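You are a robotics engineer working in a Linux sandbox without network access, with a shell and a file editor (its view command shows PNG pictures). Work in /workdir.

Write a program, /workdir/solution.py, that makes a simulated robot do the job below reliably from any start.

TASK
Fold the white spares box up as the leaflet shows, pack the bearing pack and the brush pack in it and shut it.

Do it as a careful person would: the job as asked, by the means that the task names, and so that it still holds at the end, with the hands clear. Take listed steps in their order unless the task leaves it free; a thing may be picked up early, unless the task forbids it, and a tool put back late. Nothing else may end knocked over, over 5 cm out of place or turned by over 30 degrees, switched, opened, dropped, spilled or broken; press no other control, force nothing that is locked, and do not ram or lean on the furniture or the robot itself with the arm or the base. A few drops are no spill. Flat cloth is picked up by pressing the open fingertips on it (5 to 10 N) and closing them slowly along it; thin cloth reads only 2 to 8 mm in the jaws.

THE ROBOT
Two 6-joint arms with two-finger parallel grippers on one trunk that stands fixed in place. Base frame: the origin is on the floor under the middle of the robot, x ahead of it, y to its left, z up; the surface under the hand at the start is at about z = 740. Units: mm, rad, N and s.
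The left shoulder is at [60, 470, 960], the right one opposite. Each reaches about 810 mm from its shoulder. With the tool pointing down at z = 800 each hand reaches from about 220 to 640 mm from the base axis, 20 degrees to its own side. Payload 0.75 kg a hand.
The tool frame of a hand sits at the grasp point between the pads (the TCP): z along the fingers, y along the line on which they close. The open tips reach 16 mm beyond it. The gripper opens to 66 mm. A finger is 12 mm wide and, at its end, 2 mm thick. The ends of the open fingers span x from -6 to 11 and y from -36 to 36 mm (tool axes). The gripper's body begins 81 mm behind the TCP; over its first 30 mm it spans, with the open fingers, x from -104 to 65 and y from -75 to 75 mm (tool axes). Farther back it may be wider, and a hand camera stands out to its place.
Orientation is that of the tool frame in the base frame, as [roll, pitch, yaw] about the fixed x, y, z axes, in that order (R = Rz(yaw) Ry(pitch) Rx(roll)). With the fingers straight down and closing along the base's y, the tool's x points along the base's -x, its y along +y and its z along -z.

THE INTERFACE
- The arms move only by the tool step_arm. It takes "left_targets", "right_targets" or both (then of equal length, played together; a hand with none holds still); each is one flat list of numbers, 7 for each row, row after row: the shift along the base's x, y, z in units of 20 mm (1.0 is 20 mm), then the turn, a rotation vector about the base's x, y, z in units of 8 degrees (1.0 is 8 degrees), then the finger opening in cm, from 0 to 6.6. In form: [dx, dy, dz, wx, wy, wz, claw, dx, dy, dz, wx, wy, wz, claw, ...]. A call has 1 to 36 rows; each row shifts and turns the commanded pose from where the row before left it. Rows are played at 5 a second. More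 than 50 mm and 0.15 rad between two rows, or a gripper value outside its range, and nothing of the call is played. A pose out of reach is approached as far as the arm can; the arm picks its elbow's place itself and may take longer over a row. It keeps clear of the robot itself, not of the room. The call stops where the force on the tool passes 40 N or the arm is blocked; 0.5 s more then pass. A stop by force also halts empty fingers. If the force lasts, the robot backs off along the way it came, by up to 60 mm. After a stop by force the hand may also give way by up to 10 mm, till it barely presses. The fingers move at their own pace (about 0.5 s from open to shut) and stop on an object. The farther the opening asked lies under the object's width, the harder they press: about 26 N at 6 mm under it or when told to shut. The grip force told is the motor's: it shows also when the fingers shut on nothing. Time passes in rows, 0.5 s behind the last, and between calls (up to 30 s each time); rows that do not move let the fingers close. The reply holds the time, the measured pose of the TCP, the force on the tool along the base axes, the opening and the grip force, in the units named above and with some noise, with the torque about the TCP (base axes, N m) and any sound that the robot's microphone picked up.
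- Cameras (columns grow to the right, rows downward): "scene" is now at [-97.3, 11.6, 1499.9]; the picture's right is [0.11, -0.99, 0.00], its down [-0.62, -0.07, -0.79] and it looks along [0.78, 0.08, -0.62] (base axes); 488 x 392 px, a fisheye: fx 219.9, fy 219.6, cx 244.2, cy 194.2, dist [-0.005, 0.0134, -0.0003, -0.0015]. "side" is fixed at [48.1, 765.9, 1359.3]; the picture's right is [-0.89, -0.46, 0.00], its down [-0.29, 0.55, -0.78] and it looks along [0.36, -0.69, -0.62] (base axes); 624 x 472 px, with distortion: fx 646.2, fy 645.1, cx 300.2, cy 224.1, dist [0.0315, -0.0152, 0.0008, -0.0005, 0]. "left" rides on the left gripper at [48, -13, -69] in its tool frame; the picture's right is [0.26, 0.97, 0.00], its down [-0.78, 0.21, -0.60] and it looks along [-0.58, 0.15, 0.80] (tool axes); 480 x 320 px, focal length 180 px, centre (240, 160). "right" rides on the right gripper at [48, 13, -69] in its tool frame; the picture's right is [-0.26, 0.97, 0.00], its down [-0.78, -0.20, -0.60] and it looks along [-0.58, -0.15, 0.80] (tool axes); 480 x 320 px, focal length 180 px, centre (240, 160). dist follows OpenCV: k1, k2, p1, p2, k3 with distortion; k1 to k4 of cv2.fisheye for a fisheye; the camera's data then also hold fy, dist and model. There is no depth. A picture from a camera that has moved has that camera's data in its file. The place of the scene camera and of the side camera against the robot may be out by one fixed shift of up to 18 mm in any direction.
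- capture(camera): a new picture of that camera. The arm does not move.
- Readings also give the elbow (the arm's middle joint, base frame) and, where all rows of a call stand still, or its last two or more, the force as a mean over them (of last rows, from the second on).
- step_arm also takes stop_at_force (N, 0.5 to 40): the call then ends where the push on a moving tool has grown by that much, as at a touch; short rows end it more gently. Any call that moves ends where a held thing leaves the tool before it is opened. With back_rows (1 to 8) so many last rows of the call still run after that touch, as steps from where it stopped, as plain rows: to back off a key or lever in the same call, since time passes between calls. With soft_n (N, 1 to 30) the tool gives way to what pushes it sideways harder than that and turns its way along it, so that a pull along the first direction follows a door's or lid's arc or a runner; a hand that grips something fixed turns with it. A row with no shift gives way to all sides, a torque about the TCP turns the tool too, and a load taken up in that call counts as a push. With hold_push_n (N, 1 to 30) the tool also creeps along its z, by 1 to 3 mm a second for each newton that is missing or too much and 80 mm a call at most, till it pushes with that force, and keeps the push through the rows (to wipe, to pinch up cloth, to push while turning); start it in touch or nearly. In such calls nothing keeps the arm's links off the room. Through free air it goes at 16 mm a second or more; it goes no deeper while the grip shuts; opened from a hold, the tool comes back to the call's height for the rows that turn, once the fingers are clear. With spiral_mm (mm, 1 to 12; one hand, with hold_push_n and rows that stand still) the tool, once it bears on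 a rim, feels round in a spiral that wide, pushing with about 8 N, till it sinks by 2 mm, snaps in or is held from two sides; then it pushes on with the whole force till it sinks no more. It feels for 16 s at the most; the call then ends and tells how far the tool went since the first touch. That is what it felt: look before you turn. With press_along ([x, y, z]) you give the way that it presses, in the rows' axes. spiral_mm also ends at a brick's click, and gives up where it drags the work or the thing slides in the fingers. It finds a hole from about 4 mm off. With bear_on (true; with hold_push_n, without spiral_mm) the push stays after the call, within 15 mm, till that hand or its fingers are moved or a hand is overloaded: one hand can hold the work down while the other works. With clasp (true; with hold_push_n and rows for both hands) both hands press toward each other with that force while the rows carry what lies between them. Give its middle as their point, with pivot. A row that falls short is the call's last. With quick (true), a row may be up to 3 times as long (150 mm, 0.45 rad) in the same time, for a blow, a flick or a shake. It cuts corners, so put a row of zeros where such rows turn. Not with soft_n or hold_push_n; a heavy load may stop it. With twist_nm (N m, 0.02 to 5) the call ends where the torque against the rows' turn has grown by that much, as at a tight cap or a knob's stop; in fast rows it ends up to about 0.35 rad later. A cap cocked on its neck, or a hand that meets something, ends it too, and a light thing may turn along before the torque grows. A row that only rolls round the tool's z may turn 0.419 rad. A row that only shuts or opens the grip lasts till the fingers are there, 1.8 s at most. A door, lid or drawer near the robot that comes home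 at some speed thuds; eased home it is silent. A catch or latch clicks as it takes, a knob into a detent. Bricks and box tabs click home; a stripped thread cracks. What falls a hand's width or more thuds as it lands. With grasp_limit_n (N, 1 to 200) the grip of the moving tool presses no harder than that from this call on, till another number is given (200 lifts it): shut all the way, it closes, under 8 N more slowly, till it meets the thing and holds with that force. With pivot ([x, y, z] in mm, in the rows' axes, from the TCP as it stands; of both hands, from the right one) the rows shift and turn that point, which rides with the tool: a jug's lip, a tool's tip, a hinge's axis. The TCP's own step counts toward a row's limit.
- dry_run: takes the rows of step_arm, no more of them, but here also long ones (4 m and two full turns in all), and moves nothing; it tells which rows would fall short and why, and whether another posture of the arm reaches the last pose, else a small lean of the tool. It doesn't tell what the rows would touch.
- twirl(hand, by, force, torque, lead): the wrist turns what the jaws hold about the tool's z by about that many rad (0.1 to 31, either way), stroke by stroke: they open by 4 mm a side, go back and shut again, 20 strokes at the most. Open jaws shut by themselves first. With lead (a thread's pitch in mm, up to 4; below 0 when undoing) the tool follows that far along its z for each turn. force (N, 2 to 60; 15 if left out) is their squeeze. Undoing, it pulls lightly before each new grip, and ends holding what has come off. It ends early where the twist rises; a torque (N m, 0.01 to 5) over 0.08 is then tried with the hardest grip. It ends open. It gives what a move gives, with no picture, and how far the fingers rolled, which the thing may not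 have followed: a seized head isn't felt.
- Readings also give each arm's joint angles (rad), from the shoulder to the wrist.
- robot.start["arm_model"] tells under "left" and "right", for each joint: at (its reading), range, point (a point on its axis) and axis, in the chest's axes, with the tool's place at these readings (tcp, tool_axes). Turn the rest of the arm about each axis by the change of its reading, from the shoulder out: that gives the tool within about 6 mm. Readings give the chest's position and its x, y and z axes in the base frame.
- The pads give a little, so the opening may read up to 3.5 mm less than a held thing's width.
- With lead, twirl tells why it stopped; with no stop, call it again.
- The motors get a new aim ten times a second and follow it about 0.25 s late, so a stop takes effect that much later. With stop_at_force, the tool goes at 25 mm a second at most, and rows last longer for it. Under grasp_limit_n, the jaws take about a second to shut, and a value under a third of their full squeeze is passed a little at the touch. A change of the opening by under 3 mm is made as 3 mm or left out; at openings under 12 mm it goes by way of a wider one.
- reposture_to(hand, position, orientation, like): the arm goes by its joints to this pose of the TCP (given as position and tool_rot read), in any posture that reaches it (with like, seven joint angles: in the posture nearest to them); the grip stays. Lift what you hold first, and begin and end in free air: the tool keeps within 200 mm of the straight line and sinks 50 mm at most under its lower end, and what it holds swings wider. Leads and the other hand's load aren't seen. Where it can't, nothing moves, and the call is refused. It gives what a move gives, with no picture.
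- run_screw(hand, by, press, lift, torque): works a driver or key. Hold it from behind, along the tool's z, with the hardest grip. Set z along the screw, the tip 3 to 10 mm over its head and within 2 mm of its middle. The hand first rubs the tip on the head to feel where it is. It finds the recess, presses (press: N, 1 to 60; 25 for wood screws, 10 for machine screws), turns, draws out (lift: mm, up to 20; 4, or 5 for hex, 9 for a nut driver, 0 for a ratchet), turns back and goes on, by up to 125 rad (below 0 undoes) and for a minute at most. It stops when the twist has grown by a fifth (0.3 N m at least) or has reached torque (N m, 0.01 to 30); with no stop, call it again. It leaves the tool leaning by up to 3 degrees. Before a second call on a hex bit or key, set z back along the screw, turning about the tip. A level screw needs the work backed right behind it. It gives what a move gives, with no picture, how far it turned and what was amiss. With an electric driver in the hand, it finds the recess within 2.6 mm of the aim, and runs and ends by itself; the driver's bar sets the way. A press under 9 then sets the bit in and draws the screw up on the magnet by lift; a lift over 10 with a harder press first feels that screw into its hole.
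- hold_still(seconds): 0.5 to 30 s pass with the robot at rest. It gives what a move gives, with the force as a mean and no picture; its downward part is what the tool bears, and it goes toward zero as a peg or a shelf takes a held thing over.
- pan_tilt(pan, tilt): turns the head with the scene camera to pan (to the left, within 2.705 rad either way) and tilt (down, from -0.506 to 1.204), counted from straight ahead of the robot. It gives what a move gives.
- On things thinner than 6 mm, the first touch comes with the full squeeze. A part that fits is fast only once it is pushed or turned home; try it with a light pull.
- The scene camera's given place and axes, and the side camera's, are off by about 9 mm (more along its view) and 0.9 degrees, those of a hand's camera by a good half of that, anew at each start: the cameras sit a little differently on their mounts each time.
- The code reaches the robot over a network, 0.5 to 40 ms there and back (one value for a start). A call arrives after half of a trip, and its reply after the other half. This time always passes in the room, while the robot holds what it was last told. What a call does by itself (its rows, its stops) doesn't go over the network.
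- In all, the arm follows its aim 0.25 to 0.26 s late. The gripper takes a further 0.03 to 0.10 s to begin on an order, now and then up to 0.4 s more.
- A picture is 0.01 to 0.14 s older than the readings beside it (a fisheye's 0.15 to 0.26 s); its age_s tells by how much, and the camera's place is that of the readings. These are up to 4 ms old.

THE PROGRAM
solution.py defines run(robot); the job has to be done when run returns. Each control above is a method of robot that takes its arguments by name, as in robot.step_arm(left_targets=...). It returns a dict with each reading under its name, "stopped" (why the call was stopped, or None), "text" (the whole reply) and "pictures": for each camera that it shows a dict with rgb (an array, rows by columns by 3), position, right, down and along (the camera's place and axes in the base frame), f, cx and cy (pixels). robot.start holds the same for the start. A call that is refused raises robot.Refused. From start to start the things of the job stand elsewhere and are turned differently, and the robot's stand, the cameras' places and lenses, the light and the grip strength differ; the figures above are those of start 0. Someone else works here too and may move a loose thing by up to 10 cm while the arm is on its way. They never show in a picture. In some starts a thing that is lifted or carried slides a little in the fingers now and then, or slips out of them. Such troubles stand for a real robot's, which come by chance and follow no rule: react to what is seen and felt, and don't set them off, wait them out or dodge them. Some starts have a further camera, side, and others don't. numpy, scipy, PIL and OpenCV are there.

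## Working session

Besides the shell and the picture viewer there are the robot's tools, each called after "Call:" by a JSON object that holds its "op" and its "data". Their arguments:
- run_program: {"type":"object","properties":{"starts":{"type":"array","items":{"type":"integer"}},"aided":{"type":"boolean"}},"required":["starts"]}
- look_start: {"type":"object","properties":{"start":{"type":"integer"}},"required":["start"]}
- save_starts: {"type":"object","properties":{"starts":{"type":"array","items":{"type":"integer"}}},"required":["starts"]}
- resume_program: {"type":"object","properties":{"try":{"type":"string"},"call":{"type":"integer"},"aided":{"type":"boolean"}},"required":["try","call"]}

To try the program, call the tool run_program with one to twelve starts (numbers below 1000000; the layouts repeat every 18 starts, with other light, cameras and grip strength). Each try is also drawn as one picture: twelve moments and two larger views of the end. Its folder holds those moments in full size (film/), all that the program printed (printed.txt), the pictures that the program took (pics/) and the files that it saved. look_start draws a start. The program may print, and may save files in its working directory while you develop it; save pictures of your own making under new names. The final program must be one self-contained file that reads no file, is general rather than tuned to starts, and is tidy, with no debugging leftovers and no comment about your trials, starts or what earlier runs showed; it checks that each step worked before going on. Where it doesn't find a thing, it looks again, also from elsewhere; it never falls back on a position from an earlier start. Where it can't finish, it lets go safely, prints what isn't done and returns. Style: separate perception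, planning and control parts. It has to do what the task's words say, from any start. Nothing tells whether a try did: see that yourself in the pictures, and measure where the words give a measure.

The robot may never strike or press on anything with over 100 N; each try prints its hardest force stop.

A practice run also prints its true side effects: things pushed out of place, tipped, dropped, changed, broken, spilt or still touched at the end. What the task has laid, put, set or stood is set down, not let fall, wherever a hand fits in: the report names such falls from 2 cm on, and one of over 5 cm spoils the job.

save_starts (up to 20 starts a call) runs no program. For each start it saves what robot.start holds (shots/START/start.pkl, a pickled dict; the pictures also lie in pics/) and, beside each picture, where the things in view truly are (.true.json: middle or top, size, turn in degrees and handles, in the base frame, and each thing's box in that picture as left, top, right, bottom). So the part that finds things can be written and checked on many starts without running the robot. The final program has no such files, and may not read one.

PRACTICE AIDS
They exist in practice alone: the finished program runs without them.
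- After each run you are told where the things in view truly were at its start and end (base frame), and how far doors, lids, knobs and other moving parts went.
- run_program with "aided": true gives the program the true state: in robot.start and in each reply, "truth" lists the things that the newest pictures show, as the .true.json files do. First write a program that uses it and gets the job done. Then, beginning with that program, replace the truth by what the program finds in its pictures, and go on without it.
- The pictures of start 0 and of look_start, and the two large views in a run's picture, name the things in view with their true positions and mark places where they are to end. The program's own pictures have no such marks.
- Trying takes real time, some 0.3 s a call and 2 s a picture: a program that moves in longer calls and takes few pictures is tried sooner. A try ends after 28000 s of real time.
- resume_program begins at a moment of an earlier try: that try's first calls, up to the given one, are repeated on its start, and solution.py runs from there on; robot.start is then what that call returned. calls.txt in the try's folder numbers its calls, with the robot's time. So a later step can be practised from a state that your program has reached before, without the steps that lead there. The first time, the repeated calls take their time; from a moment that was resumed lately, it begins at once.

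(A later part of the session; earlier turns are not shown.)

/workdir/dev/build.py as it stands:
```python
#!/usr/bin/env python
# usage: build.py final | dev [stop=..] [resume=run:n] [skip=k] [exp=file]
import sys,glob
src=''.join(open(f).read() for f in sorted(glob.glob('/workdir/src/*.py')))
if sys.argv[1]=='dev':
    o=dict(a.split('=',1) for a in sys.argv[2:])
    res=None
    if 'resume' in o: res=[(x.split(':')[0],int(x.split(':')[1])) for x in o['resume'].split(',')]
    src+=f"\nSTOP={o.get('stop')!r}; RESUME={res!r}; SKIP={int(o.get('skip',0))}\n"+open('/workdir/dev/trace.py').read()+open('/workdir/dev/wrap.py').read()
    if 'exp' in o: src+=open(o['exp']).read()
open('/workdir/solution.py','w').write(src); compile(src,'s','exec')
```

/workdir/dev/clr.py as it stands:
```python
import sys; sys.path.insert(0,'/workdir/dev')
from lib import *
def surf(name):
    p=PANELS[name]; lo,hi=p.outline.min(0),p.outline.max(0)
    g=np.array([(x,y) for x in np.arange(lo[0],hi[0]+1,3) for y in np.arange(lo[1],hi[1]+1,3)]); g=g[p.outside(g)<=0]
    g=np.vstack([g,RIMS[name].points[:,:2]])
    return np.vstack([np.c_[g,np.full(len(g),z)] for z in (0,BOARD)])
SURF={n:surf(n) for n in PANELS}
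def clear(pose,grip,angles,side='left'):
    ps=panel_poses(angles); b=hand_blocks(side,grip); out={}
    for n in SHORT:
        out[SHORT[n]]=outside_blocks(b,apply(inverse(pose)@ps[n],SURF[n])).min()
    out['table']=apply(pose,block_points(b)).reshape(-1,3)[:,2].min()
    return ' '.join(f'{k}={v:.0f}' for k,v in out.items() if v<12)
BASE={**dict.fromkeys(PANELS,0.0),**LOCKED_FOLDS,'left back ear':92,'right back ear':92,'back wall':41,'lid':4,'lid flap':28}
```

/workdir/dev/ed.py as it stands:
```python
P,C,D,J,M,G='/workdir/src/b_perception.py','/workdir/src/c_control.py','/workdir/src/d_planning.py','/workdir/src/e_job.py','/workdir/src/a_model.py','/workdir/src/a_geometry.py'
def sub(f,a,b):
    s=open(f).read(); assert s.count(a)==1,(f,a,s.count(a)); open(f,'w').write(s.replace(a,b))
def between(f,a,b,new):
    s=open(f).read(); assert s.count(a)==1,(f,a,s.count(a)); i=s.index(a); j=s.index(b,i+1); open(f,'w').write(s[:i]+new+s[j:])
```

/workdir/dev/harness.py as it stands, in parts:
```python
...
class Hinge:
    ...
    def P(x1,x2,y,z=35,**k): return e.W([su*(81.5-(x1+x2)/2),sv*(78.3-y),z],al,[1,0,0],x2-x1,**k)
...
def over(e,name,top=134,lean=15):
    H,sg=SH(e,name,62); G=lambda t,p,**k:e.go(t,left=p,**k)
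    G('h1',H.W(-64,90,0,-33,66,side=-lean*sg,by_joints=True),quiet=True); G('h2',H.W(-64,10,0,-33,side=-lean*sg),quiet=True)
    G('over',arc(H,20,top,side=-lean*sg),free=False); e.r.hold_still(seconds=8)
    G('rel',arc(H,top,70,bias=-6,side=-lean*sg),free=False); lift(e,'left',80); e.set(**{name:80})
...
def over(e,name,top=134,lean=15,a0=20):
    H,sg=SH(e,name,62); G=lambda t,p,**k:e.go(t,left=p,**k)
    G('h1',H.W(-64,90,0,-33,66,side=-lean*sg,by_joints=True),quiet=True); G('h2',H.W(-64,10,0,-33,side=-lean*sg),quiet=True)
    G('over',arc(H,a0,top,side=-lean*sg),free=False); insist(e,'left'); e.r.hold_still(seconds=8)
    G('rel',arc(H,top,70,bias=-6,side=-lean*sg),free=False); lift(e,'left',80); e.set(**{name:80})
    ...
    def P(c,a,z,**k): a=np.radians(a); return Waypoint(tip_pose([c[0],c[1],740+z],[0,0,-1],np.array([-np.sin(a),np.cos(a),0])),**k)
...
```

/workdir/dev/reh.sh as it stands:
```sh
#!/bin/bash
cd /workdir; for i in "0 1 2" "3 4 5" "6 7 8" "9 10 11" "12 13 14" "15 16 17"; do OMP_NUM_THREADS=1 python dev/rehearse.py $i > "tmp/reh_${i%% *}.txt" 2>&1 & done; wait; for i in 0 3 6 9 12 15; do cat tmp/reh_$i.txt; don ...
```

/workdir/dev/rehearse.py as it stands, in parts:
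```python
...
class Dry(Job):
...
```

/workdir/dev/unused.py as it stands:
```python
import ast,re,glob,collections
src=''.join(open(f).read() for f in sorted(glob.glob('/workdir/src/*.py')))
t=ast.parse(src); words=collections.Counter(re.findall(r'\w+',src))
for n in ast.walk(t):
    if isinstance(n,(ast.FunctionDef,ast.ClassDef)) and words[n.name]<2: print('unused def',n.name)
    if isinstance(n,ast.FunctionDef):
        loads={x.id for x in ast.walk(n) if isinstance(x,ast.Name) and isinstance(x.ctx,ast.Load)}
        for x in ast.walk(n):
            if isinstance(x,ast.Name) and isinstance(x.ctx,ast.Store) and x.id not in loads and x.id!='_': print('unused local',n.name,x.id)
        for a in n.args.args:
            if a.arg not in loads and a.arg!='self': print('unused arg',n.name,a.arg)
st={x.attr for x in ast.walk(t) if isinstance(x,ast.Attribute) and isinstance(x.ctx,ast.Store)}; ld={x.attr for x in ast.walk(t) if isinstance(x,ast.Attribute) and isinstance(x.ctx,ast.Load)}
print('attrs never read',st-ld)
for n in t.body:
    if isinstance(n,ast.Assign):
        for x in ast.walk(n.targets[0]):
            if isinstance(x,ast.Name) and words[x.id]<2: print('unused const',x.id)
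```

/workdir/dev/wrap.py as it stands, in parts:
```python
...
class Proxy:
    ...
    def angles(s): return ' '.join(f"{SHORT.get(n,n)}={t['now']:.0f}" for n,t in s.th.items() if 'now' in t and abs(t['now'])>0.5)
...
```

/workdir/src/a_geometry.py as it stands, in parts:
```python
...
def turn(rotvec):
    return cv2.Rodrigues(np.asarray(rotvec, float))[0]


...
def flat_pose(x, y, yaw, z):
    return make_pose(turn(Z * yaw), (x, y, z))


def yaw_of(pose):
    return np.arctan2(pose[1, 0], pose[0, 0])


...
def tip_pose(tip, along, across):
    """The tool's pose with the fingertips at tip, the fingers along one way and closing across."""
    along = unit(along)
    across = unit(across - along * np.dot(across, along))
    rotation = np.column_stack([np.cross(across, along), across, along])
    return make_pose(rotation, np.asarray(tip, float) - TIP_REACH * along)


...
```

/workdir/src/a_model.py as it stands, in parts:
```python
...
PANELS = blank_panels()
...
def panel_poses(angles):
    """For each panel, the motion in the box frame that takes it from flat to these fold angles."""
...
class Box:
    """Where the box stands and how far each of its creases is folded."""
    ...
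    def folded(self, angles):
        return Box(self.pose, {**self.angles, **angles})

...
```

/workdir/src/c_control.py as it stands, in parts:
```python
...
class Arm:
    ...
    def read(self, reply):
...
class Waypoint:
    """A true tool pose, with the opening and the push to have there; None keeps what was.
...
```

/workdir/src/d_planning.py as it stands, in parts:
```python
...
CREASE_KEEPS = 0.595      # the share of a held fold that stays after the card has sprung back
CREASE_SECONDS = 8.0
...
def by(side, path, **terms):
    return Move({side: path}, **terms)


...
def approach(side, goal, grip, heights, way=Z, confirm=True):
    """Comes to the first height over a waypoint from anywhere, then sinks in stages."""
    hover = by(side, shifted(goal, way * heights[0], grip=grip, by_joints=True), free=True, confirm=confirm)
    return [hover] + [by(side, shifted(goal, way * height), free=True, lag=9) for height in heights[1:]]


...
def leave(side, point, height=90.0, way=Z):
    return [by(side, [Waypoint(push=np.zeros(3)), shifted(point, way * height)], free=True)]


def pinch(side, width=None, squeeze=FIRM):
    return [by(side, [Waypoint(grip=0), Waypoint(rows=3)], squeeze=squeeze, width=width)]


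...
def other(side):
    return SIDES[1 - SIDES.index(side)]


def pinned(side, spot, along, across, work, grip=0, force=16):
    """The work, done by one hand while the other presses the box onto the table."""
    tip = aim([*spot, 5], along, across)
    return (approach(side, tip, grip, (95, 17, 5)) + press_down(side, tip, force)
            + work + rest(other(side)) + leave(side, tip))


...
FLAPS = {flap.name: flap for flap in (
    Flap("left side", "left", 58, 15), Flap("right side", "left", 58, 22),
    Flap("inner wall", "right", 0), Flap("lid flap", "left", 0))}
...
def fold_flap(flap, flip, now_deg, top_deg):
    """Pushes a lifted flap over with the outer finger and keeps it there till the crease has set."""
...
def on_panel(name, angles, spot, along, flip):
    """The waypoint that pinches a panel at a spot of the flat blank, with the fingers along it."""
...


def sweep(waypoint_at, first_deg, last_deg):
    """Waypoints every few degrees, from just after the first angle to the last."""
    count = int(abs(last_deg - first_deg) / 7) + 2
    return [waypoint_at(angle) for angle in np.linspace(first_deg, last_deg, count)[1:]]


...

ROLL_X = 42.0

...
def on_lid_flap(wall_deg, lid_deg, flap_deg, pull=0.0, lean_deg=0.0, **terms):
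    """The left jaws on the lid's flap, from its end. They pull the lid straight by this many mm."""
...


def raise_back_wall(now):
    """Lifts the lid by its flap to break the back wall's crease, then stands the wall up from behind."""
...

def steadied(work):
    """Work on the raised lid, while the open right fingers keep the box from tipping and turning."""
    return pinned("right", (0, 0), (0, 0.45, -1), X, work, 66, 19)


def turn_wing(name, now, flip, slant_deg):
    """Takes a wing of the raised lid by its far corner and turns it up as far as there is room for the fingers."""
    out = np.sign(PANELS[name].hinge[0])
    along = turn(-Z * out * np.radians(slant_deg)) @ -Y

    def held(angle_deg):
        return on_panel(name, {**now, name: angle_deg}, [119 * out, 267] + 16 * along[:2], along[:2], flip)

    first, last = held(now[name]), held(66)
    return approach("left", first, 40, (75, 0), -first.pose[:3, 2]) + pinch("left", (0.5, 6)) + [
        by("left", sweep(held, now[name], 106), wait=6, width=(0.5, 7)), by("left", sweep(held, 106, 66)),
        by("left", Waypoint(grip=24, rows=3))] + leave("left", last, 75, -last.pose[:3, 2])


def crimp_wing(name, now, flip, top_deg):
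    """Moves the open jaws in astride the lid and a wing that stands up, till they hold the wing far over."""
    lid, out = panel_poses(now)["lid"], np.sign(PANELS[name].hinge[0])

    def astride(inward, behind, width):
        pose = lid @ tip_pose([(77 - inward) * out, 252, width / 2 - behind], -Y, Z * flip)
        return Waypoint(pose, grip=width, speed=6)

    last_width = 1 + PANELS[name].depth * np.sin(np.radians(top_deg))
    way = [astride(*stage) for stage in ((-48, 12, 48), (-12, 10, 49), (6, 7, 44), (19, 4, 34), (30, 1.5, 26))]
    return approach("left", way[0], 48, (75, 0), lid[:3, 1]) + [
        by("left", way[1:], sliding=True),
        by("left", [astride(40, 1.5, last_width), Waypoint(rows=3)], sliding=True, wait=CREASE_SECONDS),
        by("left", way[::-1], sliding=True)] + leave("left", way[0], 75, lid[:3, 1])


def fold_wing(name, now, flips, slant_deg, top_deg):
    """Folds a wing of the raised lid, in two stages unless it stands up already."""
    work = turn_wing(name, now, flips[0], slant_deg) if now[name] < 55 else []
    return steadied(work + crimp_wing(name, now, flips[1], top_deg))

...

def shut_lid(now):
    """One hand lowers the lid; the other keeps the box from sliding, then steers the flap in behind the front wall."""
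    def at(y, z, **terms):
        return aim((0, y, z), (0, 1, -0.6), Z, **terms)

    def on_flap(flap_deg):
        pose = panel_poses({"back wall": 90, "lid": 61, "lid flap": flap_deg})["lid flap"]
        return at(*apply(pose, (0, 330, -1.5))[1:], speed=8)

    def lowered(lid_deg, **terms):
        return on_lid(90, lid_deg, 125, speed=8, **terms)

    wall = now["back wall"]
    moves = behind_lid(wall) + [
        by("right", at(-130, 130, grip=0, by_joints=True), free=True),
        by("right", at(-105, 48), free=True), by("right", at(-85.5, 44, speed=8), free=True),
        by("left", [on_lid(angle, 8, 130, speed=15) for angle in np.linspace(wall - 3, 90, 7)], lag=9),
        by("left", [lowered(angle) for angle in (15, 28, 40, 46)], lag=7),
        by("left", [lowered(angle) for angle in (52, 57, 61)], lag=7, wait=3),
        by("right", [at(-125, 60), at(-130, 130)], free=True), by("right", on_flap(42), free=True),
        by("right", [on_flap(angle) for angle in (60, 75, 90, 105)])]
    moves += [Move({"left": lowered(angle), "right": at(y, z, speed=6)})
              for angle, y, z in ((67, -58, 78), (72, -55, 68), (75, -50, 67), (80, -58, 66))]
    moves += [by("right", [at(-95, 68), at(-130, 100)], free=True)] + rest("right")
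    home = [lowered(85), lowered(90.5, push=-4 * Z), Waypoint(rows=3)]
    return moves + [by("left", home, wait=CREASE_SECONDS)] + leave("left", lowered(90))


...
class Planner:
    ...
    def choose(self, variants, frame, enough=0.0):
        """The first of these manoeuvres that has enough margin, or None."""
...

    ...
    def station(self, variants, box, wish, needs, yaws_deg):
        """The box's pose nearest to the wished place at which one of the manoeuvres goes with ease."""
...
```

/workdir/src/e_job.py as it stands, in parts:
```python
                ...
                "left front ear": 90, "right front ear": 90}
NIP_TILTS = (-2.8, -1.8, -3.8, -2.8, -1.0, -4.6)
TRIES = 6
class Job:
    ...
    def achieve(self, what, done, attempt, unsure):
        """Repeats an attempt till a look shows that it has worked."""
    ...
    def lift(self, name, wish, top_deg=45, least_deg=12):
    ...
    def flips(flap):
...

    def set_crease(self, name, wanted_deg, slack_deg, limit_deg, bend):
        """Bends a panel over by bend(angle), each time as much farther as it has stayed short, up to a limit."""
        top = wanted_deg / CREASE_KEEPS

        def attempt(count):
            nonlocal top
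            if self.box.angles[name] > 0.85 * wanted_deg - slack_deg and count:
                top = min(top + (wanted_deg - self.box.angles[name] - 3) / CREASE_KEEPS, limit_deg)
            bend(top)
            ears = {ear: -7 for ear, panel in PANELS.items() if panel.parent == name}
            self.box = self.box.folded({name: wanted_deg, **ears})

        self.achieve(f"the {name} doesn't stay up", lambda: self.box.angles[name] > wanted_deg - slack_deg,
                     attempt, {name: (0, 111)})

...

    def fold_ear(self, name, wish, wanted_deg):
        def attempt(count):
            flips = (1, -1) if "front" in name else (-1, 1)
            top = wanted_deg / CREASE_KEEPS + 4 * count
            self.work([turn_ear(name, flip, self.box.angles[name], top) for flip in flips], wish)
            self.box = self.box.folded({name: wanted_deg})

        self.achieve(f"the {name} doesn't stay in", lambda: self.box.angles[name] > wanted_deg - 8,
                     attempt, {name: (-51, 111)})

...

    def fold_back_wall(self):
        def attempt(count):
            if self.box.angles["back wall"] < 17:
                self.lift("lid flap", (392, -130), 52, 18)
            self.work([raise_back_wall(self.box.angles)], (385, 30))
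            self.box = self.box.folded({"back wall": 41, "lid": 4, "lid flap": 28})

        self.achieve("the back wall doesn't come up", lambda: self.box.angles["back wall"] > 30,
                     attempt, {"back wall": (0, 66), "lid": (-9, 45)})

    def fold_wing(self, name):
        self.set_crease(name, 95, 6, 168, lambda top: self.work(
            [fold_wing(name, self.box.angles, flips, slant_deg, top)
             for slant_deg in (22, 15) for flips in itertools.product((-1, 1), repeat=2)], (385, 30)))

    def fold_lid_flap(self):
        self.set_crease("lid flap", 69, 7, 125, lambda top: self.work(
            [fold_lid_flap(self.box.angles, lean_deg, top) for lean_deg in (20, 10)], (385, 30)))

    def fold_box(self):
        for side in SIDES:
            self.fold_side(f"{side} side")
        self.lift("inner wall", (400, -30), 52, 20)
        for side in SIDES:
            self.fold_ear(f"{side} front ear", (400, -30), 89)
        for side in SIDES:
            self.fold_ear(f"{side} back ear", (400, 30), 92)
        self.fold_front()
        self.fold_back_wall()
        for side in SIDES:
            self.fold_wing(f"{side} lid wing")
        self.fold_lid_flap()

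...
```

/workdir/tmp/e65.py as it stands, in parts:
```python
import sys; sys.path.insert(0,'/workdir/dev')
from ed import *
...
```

View /workdir/runs/063_start120/film.png

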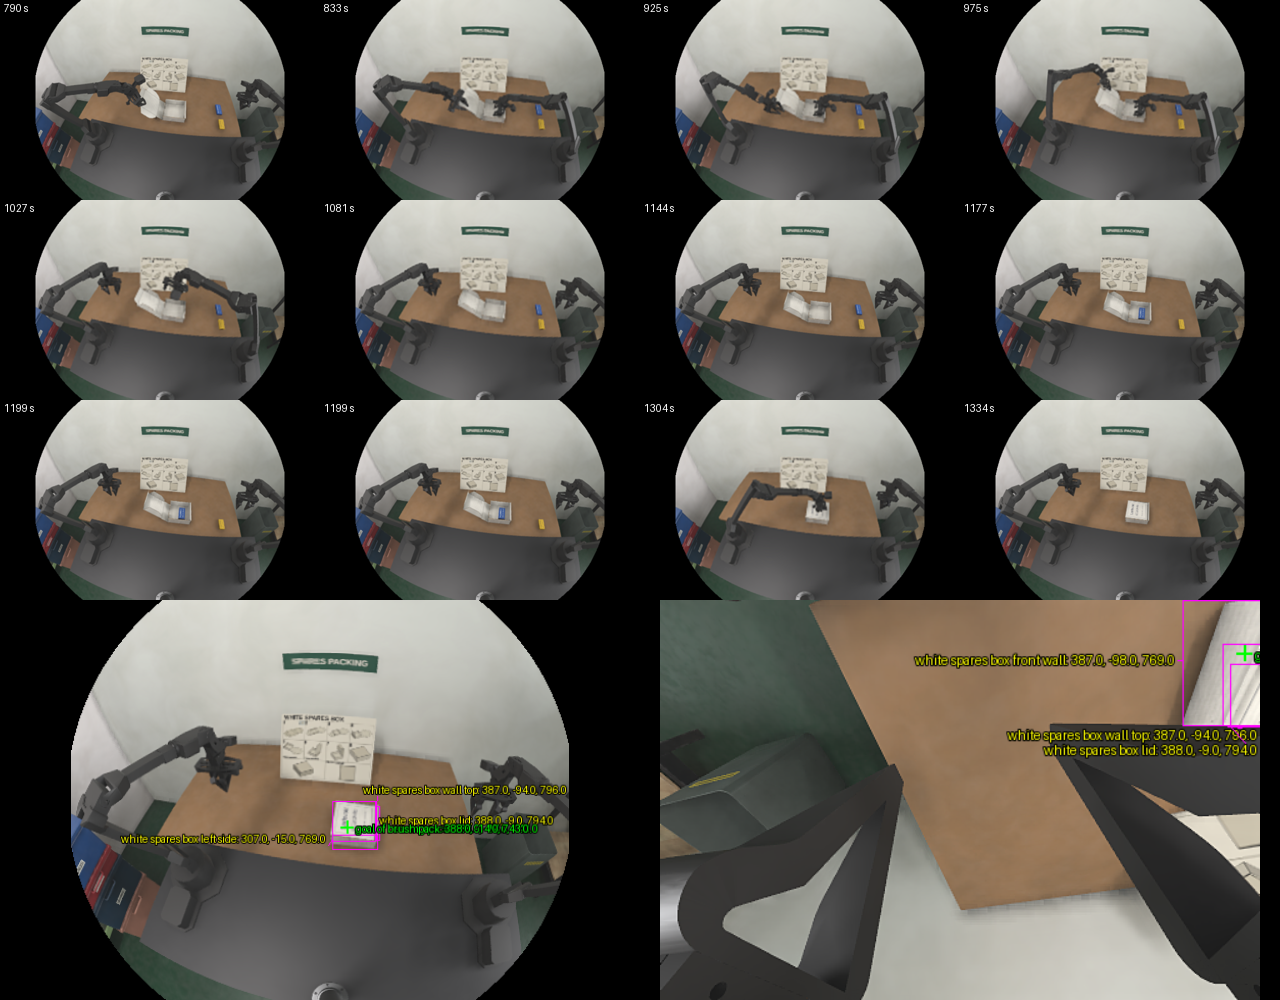

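```bash
cd /workdir && cat > tmp/e66.py <<'EOF'
import sys; sys.path.insert(0,'/workdir/dev')
from ed import *
between(D,'def steadied','def shut_lid','''def steadied(work):
    """Work on the raised lid, while the open right fingers keep the box from tipping and turning."""
    return pinned("right", (0, 0), (0, 0.45, -1), X, work, 66, 18)


def turn_wing(name, now, flip, slant_deg):
    """Takes a wing of the raised lid by its far corner and turns it up as far as there is room for the fingers."""
    out = np.sign(PANELS[name].hinge[0])
    along = (turn(-Z * out * np.radians(slant_deg)) @ -Y)[:2]

    def held(angle_deg):
        return on_panel(name, {**now, name: angle_deg}, [119 * out, 267] + 16 * along, along, flip)

    return steadied(turn_panel("left", held, now[name], 106, 40))


def crimp_wing(name, now, flip, top_deg):
    """Moves the open jaws in astride the lid and a wing that stands up, till they hold the wing far over."""
    lid, out = panel_poses(now)["lid"], np.sign(PANELS[name].hinge[0])

    def astride(inward, behind, width):
        pose = lid @ tip_pose([(77 - inward) * out, 252, width / 2 - behind], -Y, Z * flip)
        return Waypoint(pose, grip=width, speed=6)

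    way = [astride(*stage) for stage in ((-48, 12, 48), (-12, 10, 49), (6, 7, 44), (19, 4, 34), (30, 1.5, 26))]
    crimp = astride(40, 1.5, 1 + PANELS[name].depth * np.sin(np.radians(top_deg)))
    return steadied(approach("left", way[0], way[0].grip, (75, 0), lid[:3, 1]) + [
        by("left", way[1:], sliding=True), by("left", [crimp, Waypoint(rows=3)], sliding=True, wait=CREASE_SECONDS),
        by("left", way[::-1], sliding=True)] + leave("left", way[0], 75, lid[:3, 1]))


def turn_lid_flap(now, lean_deg, top_deg):
    def held(angle_deg):
        return on_lid_flap(now["back wall"], now["lid"], angle_deg, 1, lean_deg)

    return steadied(turn_panel("left", held, now["lid flap"], top_deg, 40))


''')
between(D,'def sweep','ROLL_X = ','''def turn_panel(side, held, now_deg, top_deg, grip):
    """Pinches a panel, bends it over till the crease has set, and eases it back. held(angle) is the hand's pose."""
    def arc(first, last):
        return [held(angle) for angle in np.linspace(first, last, int(abs(last - first) / 7) + 2)[1:]]

    eased_deg = CREASE_KEEPS * top_deg + 3
    taken, eased = held(now_deg), held(eased_deg)
    return approach(side, taken, grip, (80, 0), -taken.pose[:3, 2]) + pinch(side, (0.5, 6)) + [
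        by(side, arc(now_deg, top_deg), wait=CREASE_SECONDS, width=(0.5, 6)), by(side, arc(top_deg, eased_deg)),
        by(side, Waypoint(grip=24, rows=3))] + leave(side, eased, 75, -eased.pose[:3, 2])


def turn_ear(name, flip, now_deg, top_deg):
    """Takes an ear from above and turns it into the box, far enough for it to stay square."""
    panel = PANELS[name]
    out, end = np.sign(panel.hinge[:2])
    side = "left" if end > 0 else "right"

    def held(angle_deg):
        return on_panel(name, {panel.parent: 87, name: angle_deg}, (115 * out, 118.3 * end), (-out, 0), flip)

    work = turn_panel(side, held, now_deg, top_deg, 36)
    return pinned(other(side), (0, -112 * end), (0.1, 0.5 * end, -1), Y, work)


''')
between(J,'    def set_crease','    def fold_ear','''    def set_crease(self, name, wanted_deg, slack_deg, limit_deg, variants, wish, unsure=()):
        """Bends a panel by one of variants(angle); each time as much farther as it has stayed short, up to a limit."""
        top = wanted_deg / CREASE_KEEPS

        def attempt(count):
            nonlocal top
            short = wanted_deg - self.box.angles[name]
            if short < 20:
                top = min(top + (short - 3) / CREASE_KEEPS, limit_deg)
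            self.work(variants(top), wish)
            ears = {ear: -7 for ear, panel in PANELS.items() if panel.parent == name}
            self.box = self.box.folded({name: wanted_deg, **ears})

        self.achieve(f"the {name} doesn't stay up", lambda: self.box.angles[name] > wanted_deg - slack_deg,
                     attempt, {name: (0, 111), **dict(unsure)})

    def fold_side(self, name):
        def variants(top_deg):
            return [fold_flap(FLAPS[name], flip, self.box.angles[name], top_deg) for flip in self.flips(FLAPS[name])]

        self.lift(name, (400, 85))
        self.set_crease(name, 86, 10, 150, variants, (400, 85))

''')
between(J,'    def fold_back_wall','    def fold_box','''    def fold_back_wall(self):
        def attempt(count):
            self.work([raise_back_wall(self.box.angles)], LID_STATION)
            self.box = self.box.folded({"back wall": 41, "lid": 4, "lid flap": 28})

        self.lift("lid flap", (392, -130), 52, 18)
        self.achieve("the back wall doesn't come up", lambda: self.box.angles["back wall"] > 30,
                     attempt, {"back wall": (0, 66), "lid": (-9, 45)})

    def fold_wing(self, name):
        def attempt(count):
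            self.work([turn_wing(name, self.box.angles, flip, slant_deg)
                       for slant_deg in (22, 15) for flip in (-1, 1)], LID_STATION)
            self.box = self.box.folded({name: 62})

        def variants(top_deg):
            return [crimp_wing(name, self.box.angles, flip, top_deg) for flip in (-1, 1)]

        self.achieve(f"the {name} doesn't come up", lambda: self.box.angles[name] > 52,
                     attempt, {name: (0, 111), **RAISED_LID})
        self.set_crease(name, 95, 6, 168, variants, LID_STATION, RAISED_LID)

    def fold_lid_flap(self):
        def variants(top_deg):
            return [turn_lid_flap(self.box.angles, lean_deg, top_deg) for lean_deg in (20, 10)]

        self.set_crease("lid flap", 70, 8, 125, variants, LID_STATION, RAISED_LID)

''')
sub(J,'NIP_TILTS = ','LID_STATION, RAISED_LID = (385, 30), {"back wall": (24, 52)}\nNIP_TILTS = ')
EOF
python tmp/e66.py; python dev/unused.py; awk 'length>120{print FILENAME": "FNR}' src/*.py; bash dev/reh.sh | sed -E 's/near.*far [0-9]+//; s/be\([^)]*\)\([^)]*\) br\([^)]*\)\([^)]*\) \[/[/'
```

```text
unused def __getitem__
unused arg attempt count
unused arg attempt count
unused arg attempt count
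unused arg attempt count
unused arg attempt count
unused arg attempt count
attrs never read set()
0 (426,119,-10.1)  The box is folded, packed and shut.
sim 996s cpu 5s [I^>385,-45,0] [RB>400,30,0] [F>385,10,0] [bearing >385,-30,0] be(0, 1)(385,-46,742.9,0) br(8, 1)(385,9,742.9,0)
1 (449,91,4.5)  The box is folded, packed and shut.
sim 1021s cpu 5s [L^>475,115,4] [R^>400,85,0] [I^>400,-60,0] [RB>400,30,0] [F>445,-20,-10] [RW>400,30,0] [bearing >400,-30,0] be(0, 1)(400,-46,742.9,0) br(8, 1)(400,9,742.9,0)
2 (396,147,33.1)  The box is folded, packed and shut.
sim 1026s cpu 5s [L^>415,85,33] [L>430,10,33] [I^>385,-45,0] [RB>400,30,0] [F>385,10,0] [bearing >385,-30,0] be(0, 1)(385,-46,742.9,0) br(8, 1)(385,9,742.9,0)
3 (428,100,-7.8)  The box is folded, packed and shut.
sim 1000s cpu 5s [R^>400,85,0] [I^>385,-45,0] [RB>400,30,0] [F>400,-5,0] [bearing >385,-30,0] be(0, 1)(385,-46,742.9,0) br(8, 1)(385,9,742.9,0)
4 (362,61,32.3)  The box is folded, packed and shut.
sim 1028s cpu 5s [L^>415,85,32] [L>430,10,32] [I^>385,-45,0] [RB>400,30,0] [F>385,10,0] [bearing >385,-30,0] be(0, 1)(385,-46,742.9,-0) br(8, 1)(385,9,742.9,-0)
5 (464,157,9.4)  The box is folded, packed and shut.
sim 1007s cpu 6s [L>415,85,9] [I^>385,-45,0] [RB>400,30,0] [F>385,10,0] [bearing >385,-30,0] be(0, 1)(385,-46,742.9,-0) br(8, 1)(385,9,742.9,-0)
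6 (321,182,12.2)  The box is folded, packed and shut.
sim 1019s cpu 5s [L^>415,85,12] [I^>385,-45,0] [RB>400,30,0] [F>385,10,0] [bearing >385,-30,0] be(0, 1)(385,-46,742.9,-0) br(8, 1)(385,9,742.9,-0)
7 (476,82,12.3)  The box is folded, packed and shut.
sim 999s cpu 5s [R^>400,85,0] [I^>385,-45,0] [RB>400,30,0] [F>385,10,0] [bearing >385,-30,0] be(0, 1)(385,-46,742.9,0) br(8, 1)(385,9,742.9,0)
8 (402,132,-1.3)  The box is folded, packed and shut.
sim 994s cpu 5s [I^>385,-45,0] [RB>400,30,0] [F>385,10,0] [bearing >385,-30,0] be(0, 1)(385,-46,742.9,-0) br(8, 1)(385,9,742.9,-0)
9 (375,45,-5.5)  The box is folded, packed and shut.
sim 1005s cpu 5s [L^>400,85,-6] [I^>385,-45,0] [RB>400,30,0] [F>385,10,0] [bearing >385,-30,0] be(0, 1)(385,-46,742.9,0) br(8, 1)(385,9,742.9,0)
10 (417,134,-23)  The box is folded, packed and shut.
sim 1023s cpu 5s [L>445,175,-23] [R^>400,85,0] [I^>385,-45,0] [RB>400,30,0] [F>385,10,0] [bearing >385,-30,0] be(0, 1)(385,-46,742.9,-0) br(8, 1)(385,9,742.9,-0)
11 (442,63,-8.4)  The box is folded, packed and shut.
sim 1006s cpu 5s [R^>400,85,0] [I^>385,-45,0] [RB>400,30,0] [F>385,10,0] [bearing >385,-30,0] be(0, 1)(385,-46,742.9,0) br(8, 1)(385,9,742.9,0)
12 (424,135,26.6)  The box is folded, packed and shut.
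sim 1009s cpu 5s br(0, 1)(320,-370,0) be(0, 1)(460,-370,0) [L>430,40,27] [I^>385,-45,0] [RB>400,30,0] [F>385,10,0] [bearing >385,-30,0] be(0, 1)(385,-46,742.9,-0) br(0, 1)(385,9,742.9,-0)
13 (391,78,-28.3)  The box is folded, packed and shut.
sim 1026s cpu 5s [L>445,175,-28] [R^>400,85,0] [I^>385,-45,0] [RB>400,30,0] [F>385,10,0] [bearing >385,-30,0] be(0, 1)(385,-46,742.9,-0) br(8, 1)(385,9,742.9,-0)
14 (452,123,-3.7)  The box is folded, packed and shut.
sim 1001s cpu 5s [R^>400,85,0] [I^>385,-45,0] [RB>400,30,0] [F>385,10,0] [bearing >385,-30,0] be(0, 1)(385,-46,742.9,-0) br(8, 1)(385,9,742.9,-0)
15 (443,40,-16.2)  The box is folded, packed and shut.
sim 1034s cpu 5s [L^>400,85,-16] [L>445,160,-16] [R^>400,85,0] [I^>385,-45,0] [RB>400,30,0] [F>385,10,0] [bearing >385,-30,0] be(0, 1)(385,-46,742.9,-0) br(8, 1)(385,9,742.9,-0)
16 (426,77,8.4)  The box is folded, packed and shut.
sim 988s cpu 5s [I^>385,-45,0] [RB>400,30,0] [F>385,10,0] [bearing >385,-30,0] be(0, 1)(385,-46,742.9,-0) br(8, 1)(385,9,742.9,-0)
17 (420,94,-3.5)  The box is folded, packed and shut.
sim 994s cpu 5s [I^>385,-45,0] [RB>400,30,0] [F>400,-5,0] [bearing >385,-30,0] be(0, 1)(385,-46,742.9,0) br(8, 1)(385,9,742.9,0)
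```

```bash
cd /workdir && cat > tmp/t23.py <<'EOF'
import sys; sys.path.insert(0,'/workdir/dev')
from rehearse import *
exec(open('/workdir/dev/clr.py').read().split('from lib import *')[1])
i=int(sys.argv[1]); d=Dry(i); P=d.planner
for B,Dd,K in ((27,-3,28),(32,-2,22),(36,0,28),(41,4,35),(46,8,28)):
    A={**BASE,'back wall':B,'lid':Dd,'lid flap':K}; o=[]
    for tag,var in (('LW',[turn_wing('left lid wing',A,f,s) for s in (22,15) for f in (-1,1)]),('LC',[crimp_wing('left lid wing',A,f,160) for f in (-1,1)]),
        ('RW',[turn_wing('right lid wing',A,f,s) for s in (22,15) for f in (-1,1)]),('RC',[crimp_wing('right lid wing',A,f,160) for f in (-1,1)]),('K',[turn_lid_flap(A,l,118) for l in (20,10)]),('K125',[turn_lid_flap(A,l,125) for l in (20,10)]),('shut',[shut_lid(A)])):
        box=Box(flat_pose(385,10,0,740),A)
        here=P.choose(var,box.pose)
        t=time.process_time(); st=P.station(var,box,LID_STATION if tag!='shut' else (385,-30),(),[0,10,-10,20,-20,30,-30])
        o.append(f"{tag}{'+' if here else '-'}"+('None' if st is None else f"({st[0,3]:.0f},{st[1,3]:.0f},{np.degrees(yaw_of(st)):.0f})")+(f'!{time.process_time()-t:.0f}s' if time.process_time()-t>3 else ''))
    print(i,B,Dd,K,' '.join(o),flush=True)
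EOF
for i in 0 1 6; do OMP_NUM_THREADS=1 python tmp/t23.py $i > tmp/o$i.txt 2>&1 & done; wait; cat tmp/o0.txt tmp/o1.txt tmp/o6.txt
```

```text
0 27 -3 28 LW-(385,30,-10) LC+(385,30,0) RW+(385,30,0) RC+(385,30,0) K+(385,30,0) K125+(385,30,0) shut+(385,-30,0)!12s
0 32 -2 22 LW-(400,30,0) LC+(385,30,0) RW+(385,30,0) RC+(385,30,0) K+(385,30,0) K125+(385,30,0) shut+(385,-30,0)!14s
0 36 0 28 LW+(385,30,0) LC+(385,30,0) RW+(385,30,0) RC+(385,30,0) K+(385,30,0) K125+(385,30,0) shut+(385,-30,0)!14s
0 41 4 35 LW+(385,45,0) LC+(385,30,0) RW+(385,30,0) RC+(385,30,0) K+(385,30,0) K125+(385,30,0)!10s shut+(385,-30,0)!16s
0 46 8 28 LW-(385,30,-10) LC+(385,30,0) RW+(385,30,0) RC+(385,30,0) K-None!18s K125-None!15s shut+(385,-30,0)!17s
1 27 -3 28 LW-(415,30,0) LC+(400,30,0) RW+(400,30,0) RC+(400,30,0) K+(400,30,0) K125+(400,30,0) shut+(400,-30,0)!8s
1 32 -2 22 LW-(400,30,0) LC+(400,30,0) RW+(400,30,0) RC+(400,30,0) K+(400,30,0) K125+(400,30,0) shut+(400,-30,0)!9s
1 36 0 28 LW+(400,30,0) LC+(400,30,0) RW+(400,30,0) RC+(400,30,0) K+(400,30,0) K125+(400,30,0) shut+(400,-30,0)!10s
1 41 4 35 LW+(400,30,0) LC+(400,30,0) RW+(400,30,0) RC+(400,30,0) K+(400,30,0) K125+(400,30,0)!4s shut+(400,-30,0)!11s
1 46 8 28 LW-(415,30,-10) LC+(400,30,0) RW+(400,30,0) RC+(400,30,0) K-None!10s K125-None!7s shut+(400,-30,0)!12s
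6 27 -3 28 LW-(385,30,-10) LC+(385,30,0) RW-(370,30,0) RC+(385,30,0) K+(385,30,0) K125+(385,30,0) shut+(385,-30,0)!9s
6 32 -2 22 LW-(400,30,0) LC+(385,30,0) RW+(385,30,0) RC+(385,30,0) K+(385,30,0) K125+(385,30,0) shut+(385,-30,0)!10s
6 36 0 28 LW+(385,30,0) LC+(385,30,0) RW+(385,30,0) RC+(385,30,0) K+(385,30,0) K125+(385,30,0) shut+(385,-30,0)!12s
6 41 4 35 LW+(385,45,0) LC+(385,30,0) RW+(370,30,0) RC+(385,30,0) K+(385,30,0) K125+(385,30,0)!9s shut+(385,-30,0)!14s
6 46 8 28 LW-(385,30,-10) LC+(385,30,0) RW+(385,30,0) RC+(385,30,0) K-None!19s K125-None!15s shut+(385,-30,0)!16s
```

```bash
cd /workdir && cat > tmp/e67.py <<'EOF'
import sys; sys.path.insert(0,'/workdir/dev')
from ed import *
sub(D,'''    def held(angle_deg):
        return on_lid_flap(now["back wall"], now["lid"], angle_deg, 1, lean_deg)
''','''    """Turns the flap of the raised lid in, and brings the lid to a slant that suits the arm meanwhile."""
    def held(angle_deg):
        share = (angle_deg - now["lid flap"]) / (top_deg - now["lid flap"])
        return on_lid_flap(between(now["back wall"], 38, share), between(now["lid"], 1, share), angle_deg, 1, lean_deg)
''')
EOF
python tmp/e67.py; awk 'length>120{print FILENAME": "FNR}' src/*.py; sed -i "s/,('shut',\[shut_lid(A)\])//" tmp/t23.py; python tmp/t23.py 1; python dev/build.py dev
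```

```text
1 27 -3 28 LW-(415,30,0) LC+(400,30,0) RW+(400,30,0) RC+(400,30,0) K+(400,30,0) K125+(400,30,0)
1 32 -2 22 LW-(400,30,0) LC+(400,30,0) RW+(400,30,0) RC+(400,30,0) K+(400,30,0) K125+(400,30,0)
1 36 0 28 LW+(400,30,0) LC+(400,30,0) RW+(400,30,0) RC+(400,30,0) K+(400,30,0) K125+(400,30,0)
1 41 4 35 LW+(400,30,0) LC+(400,30,0) RW+(400,30,0) RC+(400,30,0) K+(400,30,0) K125+(400,30,0)
1 46 8 28 LW-(415,30,-10) LC+(400,30,0) RW+(400,30,0) RC+(400,30,0) K+(400,30,0) K125+(400,30,0)
```

Call:
{"op": "run_program", "data": {"starts": [144,145,146,147,148,149,150,151,152,153,154,155], "aided": true}}

```text
start 144: the program ran to its end; ended at 1701 s after 765 calls; force stops 0; side effects: none; picture: runs/064_start144/film.png
truly, at the start (base frame, mm): white spares box middle [426.0, 119.0, 741.0], turned -10.0 degrees; bearing pack middle [370.0, -135.0, 748.0], turned -9.0 degrees; white spares box inside top [427.0, 121.0, 743.0], turned -10.0 degrees; brush pack middle [488.0, -161.0, 748.0], turned -16.0 degrees; white spares box inner wall middle [396.0, -49.0, 741.0], turned to -0.0 degrees (shut 90.0, open 0.0); white spares box wall top middle [402.0, -19.0, 741.0], turned to -0.0 degrees (shut 90.0, open 0.0); white spares box front wall middle [407.0, 11.0, 741.0], turned to -0.0 degrees (shut 90.0, open 0.0); white spares box left front ear middle [300.0, 32.0, 741.0], turned to -0.0 degrees (shut 90.0, open 0.0); white spares box left side middle [319.0, 138.0, 741.0], turned to -0.0 degrees (shut 90.0, open 0.0); white spares box right front ear middle [515.0, -6.0, 741.0], turned to -0.0 degrees (shut 90.0, open 0.0); white spares box left back ear middle [338.0, 244.0, 741.0], turned to 0.0 degrees (shut 90.0, open 0.0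); white spares box back wall middle [445.0, 227.0, 741.0], turned to -0.0 degrees (shut 90.0, open 0.0); white spares box right side middle [534.0, 100.0, 741.0], turned to -0.0 degrees (shut 90.0, open 0.0); white spares box left lid wing middle [367.0, 349.0, 741.0], turned to 0.0 degrees (shut 90.0, open 0.0); white spares box right back ear middle [552.0, 206.0, 741.0], turned to 0.0 degrees (shut 90.0, open 0.0); white spares box lid middle [463.0, 329.0, 741.0], turned to 0.0 degrees (shut 90.0, open 0.0)
truly, at the end (base frame, mm): white spares box middle [390.0, -31.0, 741.0], turned 1.0 degrees; bearing pack middle [392.0, -51.0, 751.0], turned 3.0 degrees; white spares box inside top [390.0, -30.0, 743.0], turned 1.0 degrees; brush pack middle [386.0, 7.0, 751.0], turned 1.0 degrees; white spares box wall top middle [391.0, -110.0, 797.0], turned to 86.1 degrees (shut 90.0, open 0.0); white spares box left front ear middle [339.0, -111.0, 769.0], turned to 89.6 degrees (shut 90.0, open 0.0); white spares box front wall middle [391.0, -113.0, 769.0], turned to 89.5 degrees (shut 90.0, open 0.0); white spares box inner wall middle [391.0, -106.0, 770.0], turned to 93.2 degrees (shut 90.0, open 0.0); white spares box lid flap middle [391.0, -101.0, 769.0], turned to 85.9 degrees (shut 90.0, open 0.0); white spares box right front ear middle [443.0, -109.0, 769.0], turned to 89.6 degrees (shut 90.0, open 0.0); white spares box left back ear middle [336.0, 46.0, 769.0], turned to 89.9 degrees (shut 90.0, open 0.0); white spares box back wall middle [388.0, 51.0, 769.0], turned to 87.9 degrees (shut 90.0, open 0.0); white spares box left side middle [308.0, -33.0, 769.0], turned to 89.6 degrees (shut 90.0, open 0.0); white spares box left lid wing middle [314.0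, -28.0, 773.0], turned to 95.0 degrees (shut 90.0, open 0.0); white spares box lid middle [389.0, -24.0, 794.0], turned to 93.9 degrees (shut 90.0, open 0.0); white spares box right back ear middle [440.0, 48.0, 769.0], turned to 89.5 degrees (shut 90.0, open 0.0)
truly, parts that move: white spares box inner wall turns from 90 (shut) to 0 (open) degrees: -0 at the start, -0 to 123.9 on the way, 93.2 at the end; white spares box wall top turns from 90 (shut) to 0 (open) degrees: -0 at the start, -0.1 to 87.6 on the way, 86.1 at the end; white spares box front wall turns from 90 (shut) to 0 (open) degrees: -0 at the start, -0.1 to 90.5 on the way, 89.5 at the end; white spares box left front ear turns from 90 (shut) to 0 (open) degrees: -0 at the start, -22.2 to 149 on the way, 89.6 at the end; white spares box left side turns from 90 (shut) to 0 (open) degrees: -0 at the start, -0 to 144.3 on the way, 89.6 at the end; white spares box right front ear turns from 90 (shut) to 0 (open) degrees: -0 at the start, -11.9 to 150.1 on the way, 89.6 at the end; white spares box left back ear turns from 90 (shut) to 0 (open) degrees: 0 at the start, -22.1 to 151.9 on the way, 89.9 at the end; white spares box back wall turns from 90 (shut) to 0 (open) degrees: -0 at the start, -2.1 to 90.5 on the way, 87.9 at the end
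The box is folded, packed and shut.

start 145: the program ran to its end; ended at 1504 s after 732 calls; force stops 0; side effects: none; picture: runs/064_start145/film.png
truly, at the start (base frame, mm): white spares box middle [449.0, 91.0, 741.0], turned 5.0 degrees; bearing pack middle [483.0, -184.0, 748.0], turned 4.0 degrees; white spares box inside top [449.0, 93.0, 743.0], turned 5.0 degrees; brush pack middle [596.0, -152.0, 748.0], turned -7.0 degrees; white spares box left side middle [340.0, 83.0, 741.0], turned to -0.0 degrees (shut 90.0, open 0.0); white spares box left back ear middle [332.0, 190.0, 741.0], turned to 0.0 degrees (shut 90.0, open 0.0); white spares box back wall middle [440.0, 200.0, 741.0], turned to -0.0 degrees (shut 90.0, open 0.0); white spares box left front ear middle [349.0, -25.0, 741.0], turned to -0.0 degrees (shut 90.0, open 0.0); white spares box inner wall middle [462.0, -79.0, 741.0], turned to -0.0 degrees (shut 90.0, open 0.0); white spares box wall top middle [460.0, -48.0, 741.0], turned to -0.0 degrees (shut 90.0, open 0.0); white spares box left lid wing middle [334.0, 299.0, 741.0], turned to 0.0 degrees (shut 90.0, open 0.0); white spares box front wall middle [457.0, -18.0, 741.0], turned to -0.0 degrees (shut 90.0, open 0.0); white spares box lid middle [432.0, 304.0, 741.0], turned to 0.0 degrees (shut 90.0, open 0.0); white spares box right side middle [558.0, 100.0, 741.0], turned to -0.0 degrees (shut 90.0, open 0.0); white spares box right back ear middle [549.0, 207.0, 741.0], turned to 0.0 degrees (shut 90.0, open 0.0); white spares box right front ear middle [566.0, -7.0, 741.0], turned to -0.0 degrees (shut 90.0, open 0.0)
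truly, at the end (base frame, mm): white spares box middle [415.0, -44.0, 741.0], turned 0.0 degrees; bearing pack middle [415.0, -68.0, 751.0], turned 0.0 degrees; white spares box inside top [415.0, -43.0, 743.0], turned 0.0 degrees; brush pack middle [412.0, -8.0, 751.0], turned 1.0 degrees; white spares box wall top middle [416.0, -123.0, 796.0], turned to 92.3 degrees (shut 90.0, open 0.0); white spares box left front ear middle [364.0, -123.0, 769.0], turned to 89.6 degrees (shut 90.0, open 0.0); white spares box front wall middle [416.0, -126.0, 769.0], turned to 89.5 degrees (shut 90.0, open 0.0); white spares box inner wall middle [416.0, -119.0, 769.0], turned to 86.9 degrees (shut 90.0, open 0.0); white spares box lid flap middle [416.0, -115.0, 767.0], turned to 85.3 degrees (shut 90.0, open 0.0); white spares box right front ear middle [468.0, -123.0, 769.0], turned to 89.6 degrees (shut 90.0, open 0.0); white spares box left side middle [334.0, -45.0, 769.0], turned to 90.1 degrees (shut 90.0, open 0.0); white spares box left lid wing middle [340.0, -40.0, 772.0], turned to 94.6 degrees (shut 90.0, open 0.0); white spares box left back ear middle [363.0, 34.0, 769.0], turned to 89.6 degrees (shut 90.0, open 0.0); white spares box lid middle [415.0, -37.0, 793.0], turned to 94.5 degrees (shut 90.0, open 0.0); white spares box back wall middle [415.0, 38.0, 769.0], turned to 87.9 degrees (shut 90.0, open 0.0)
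truly, parts that move: white spares box left side turns from 90 (shut) to 0 (open) degrees: -0 at the start, -0 to 142.3 on the way, 90.1 at the end; white spares box left back ear turns from 90 (shut) to 0 (open) degrees: 0 at the start, -16.7 to 151.8 on the way, 89.6 at the end; white spares box back wall turns from 90 (shut) to 0 (open) degrees: -0 at the start, -1.9 to 90.5 on the way, 87.9 at the end; white spares box left front ear turns from 90 (shut) to 0 (open) degrees: -0 at the start, -16.7 to 149.2 on the way, 89.6 at the end; white spares box inner wall turns from 90 (shut) to 0 (open) degrees: -0 at the start, -0 to 125.2 on the way, 86.9 at the end; white spares box wall top turns from 90 (shut) to 0 (open) degrees: -0 at the start, -0.1 to 94.5 on the way, 92.3 at the end; white spares box left lid wing turns from 90 (shut) to 0 (open) degrees: 0 at the start, 0 to 159.1 on the way, 94.6 at the end; white spares box front wall turns from 90 (shut) to 0 (open) degrees: -0 at the start, -0.2 to 90.5 on the way, 89.5 at the end
The box is folded, packed and shut.

start 146: the program ran to its end; ended at 1486 s after 697 calls; force stops 0; side effects: none; picture: runs/064_start146/film.png
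truly, at the start (base frame, mm): white spares box middle [396.0, 147.0, 741.0], turned 33.0 degrees; bearing pack middle [292.0, -163.0, 748.0], turned -12.0 degrees; white spares box inside top [395.0, 148.0, 743.0], turned 33.0 degrees; brush pack middle [473.0, -205.0, 748.0], turned 43.0 degrees; white spares box left side middle [304.0, 88.0, 741.0], turned to -0.0 degrees (shut 90.0, open 0.0); white spares box left back ear middle [246.0, 178.0, 741.0], turned to 0.0 degrees (shut 90.0, open 0.0); white spares box back wall middle [336.0, 239.0, 741.0], turned to -0.0 degrees (shut 90.0, open 0.0); white spares box left front ear middle [363.0, -3.0, 741.0], turned to -0.0 degrees (shut 90.0, open 0.0); white spares box front wall middle [455.0, 55.0, 741.0], turned to -0.0 degrees (shut 90.0, open 0.0); white spares box wall top middle [472.0, 30.0, 741.0], turned to -0.0 degrees (shut 90.0, open 0.0); white spares box right side middle [487.0, 207.0, 741.0], turned to -0.0 degrees (shut 90.0, open 0.0); white spares box right back ear middle [428.0, 297.0, 741.0], turned to 0.0 degrees (shut 90.0, open 0.0); white spares box inner wall middle [489.0, 4.0, 741.0], turned to -0.0 degrees (shut 90.0, open 0.0); white spares box left lid wing middle [195.0, 275.0, 741.0], turned to 0.0 degrees (shut 90.0, open 0.0); white spares box lid middle [279.0, 326.0, 741.0], turned to -0.0 degrees (shut 90.0, open 0.0); white spares box right front ear middle [546.0, 116.0, 741.0], turned to -0.0 degrees (shut 90.0, open 0.0)
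truly, at the end (base frame, mm): white spares box middle [387.0, -22.0, 741.0], turned 1.0 degrees; bearing pack middle [391.0, -42.0, 751.0], turned 2.0 degrees; white spares box inside top [387.0, -20.0, 743.0], turned 1.0 degrees; brush pack middle [386.0, 18.0, 751.0], turned 1.0 degrees; white spares box wall top middle [389.0, -100.0, 796.0], turned to 92.2 degrees (shut 90.0, open 0.0); white spares box left front ear middle [336.0, -101.0, 769.0], turned to 89.6 degrees (shut 90.0, open 0.0); white spares box front wall middle [389.0, -104.0, 769.0], turned to 89.5 degrees (shut 90.0, open 0.0); white spares box inner wall middle [388.0, -97.0, 769.0], turned to 87.0 degrees (shut 90.0, open 0.0); white spares box lid flap middle [388.0, -92.0, 768.0], turned to 85.7 degrees (shut 90.0, open 0.0); white spares box right front ear middle [441.0, -99.0, 769.0], turned to 89.6 degrees (shut 90.0, open 0.0); white spares box left back ear middle [333.0, 55.0, 769.0], turned to 89.5 degrees (shut 90.0, open 0.0); white spares box back wall middle [385.0, 61.0, 769.0], turned to 87.8 degrees (shut 90.0, open 0.0); white spares box right back ear middle [437.0, 58.0, 769.0], turned to 89.5 degrees (shut 90.0, open 0.0); white spares box left side middle [305.0, -24.0, 769.0], turned to 89.7 degrees (shut 90.0, open 0.0); white spares box left lid wing middle [311.0, -19.0, 773.0], turned to 94.6 degrees (shut 90.0, open 0.0); white spares box lid middle [387.0, -15.0, 794.0], turned to 94.1 degrees (shut 90.0, open 0.0)
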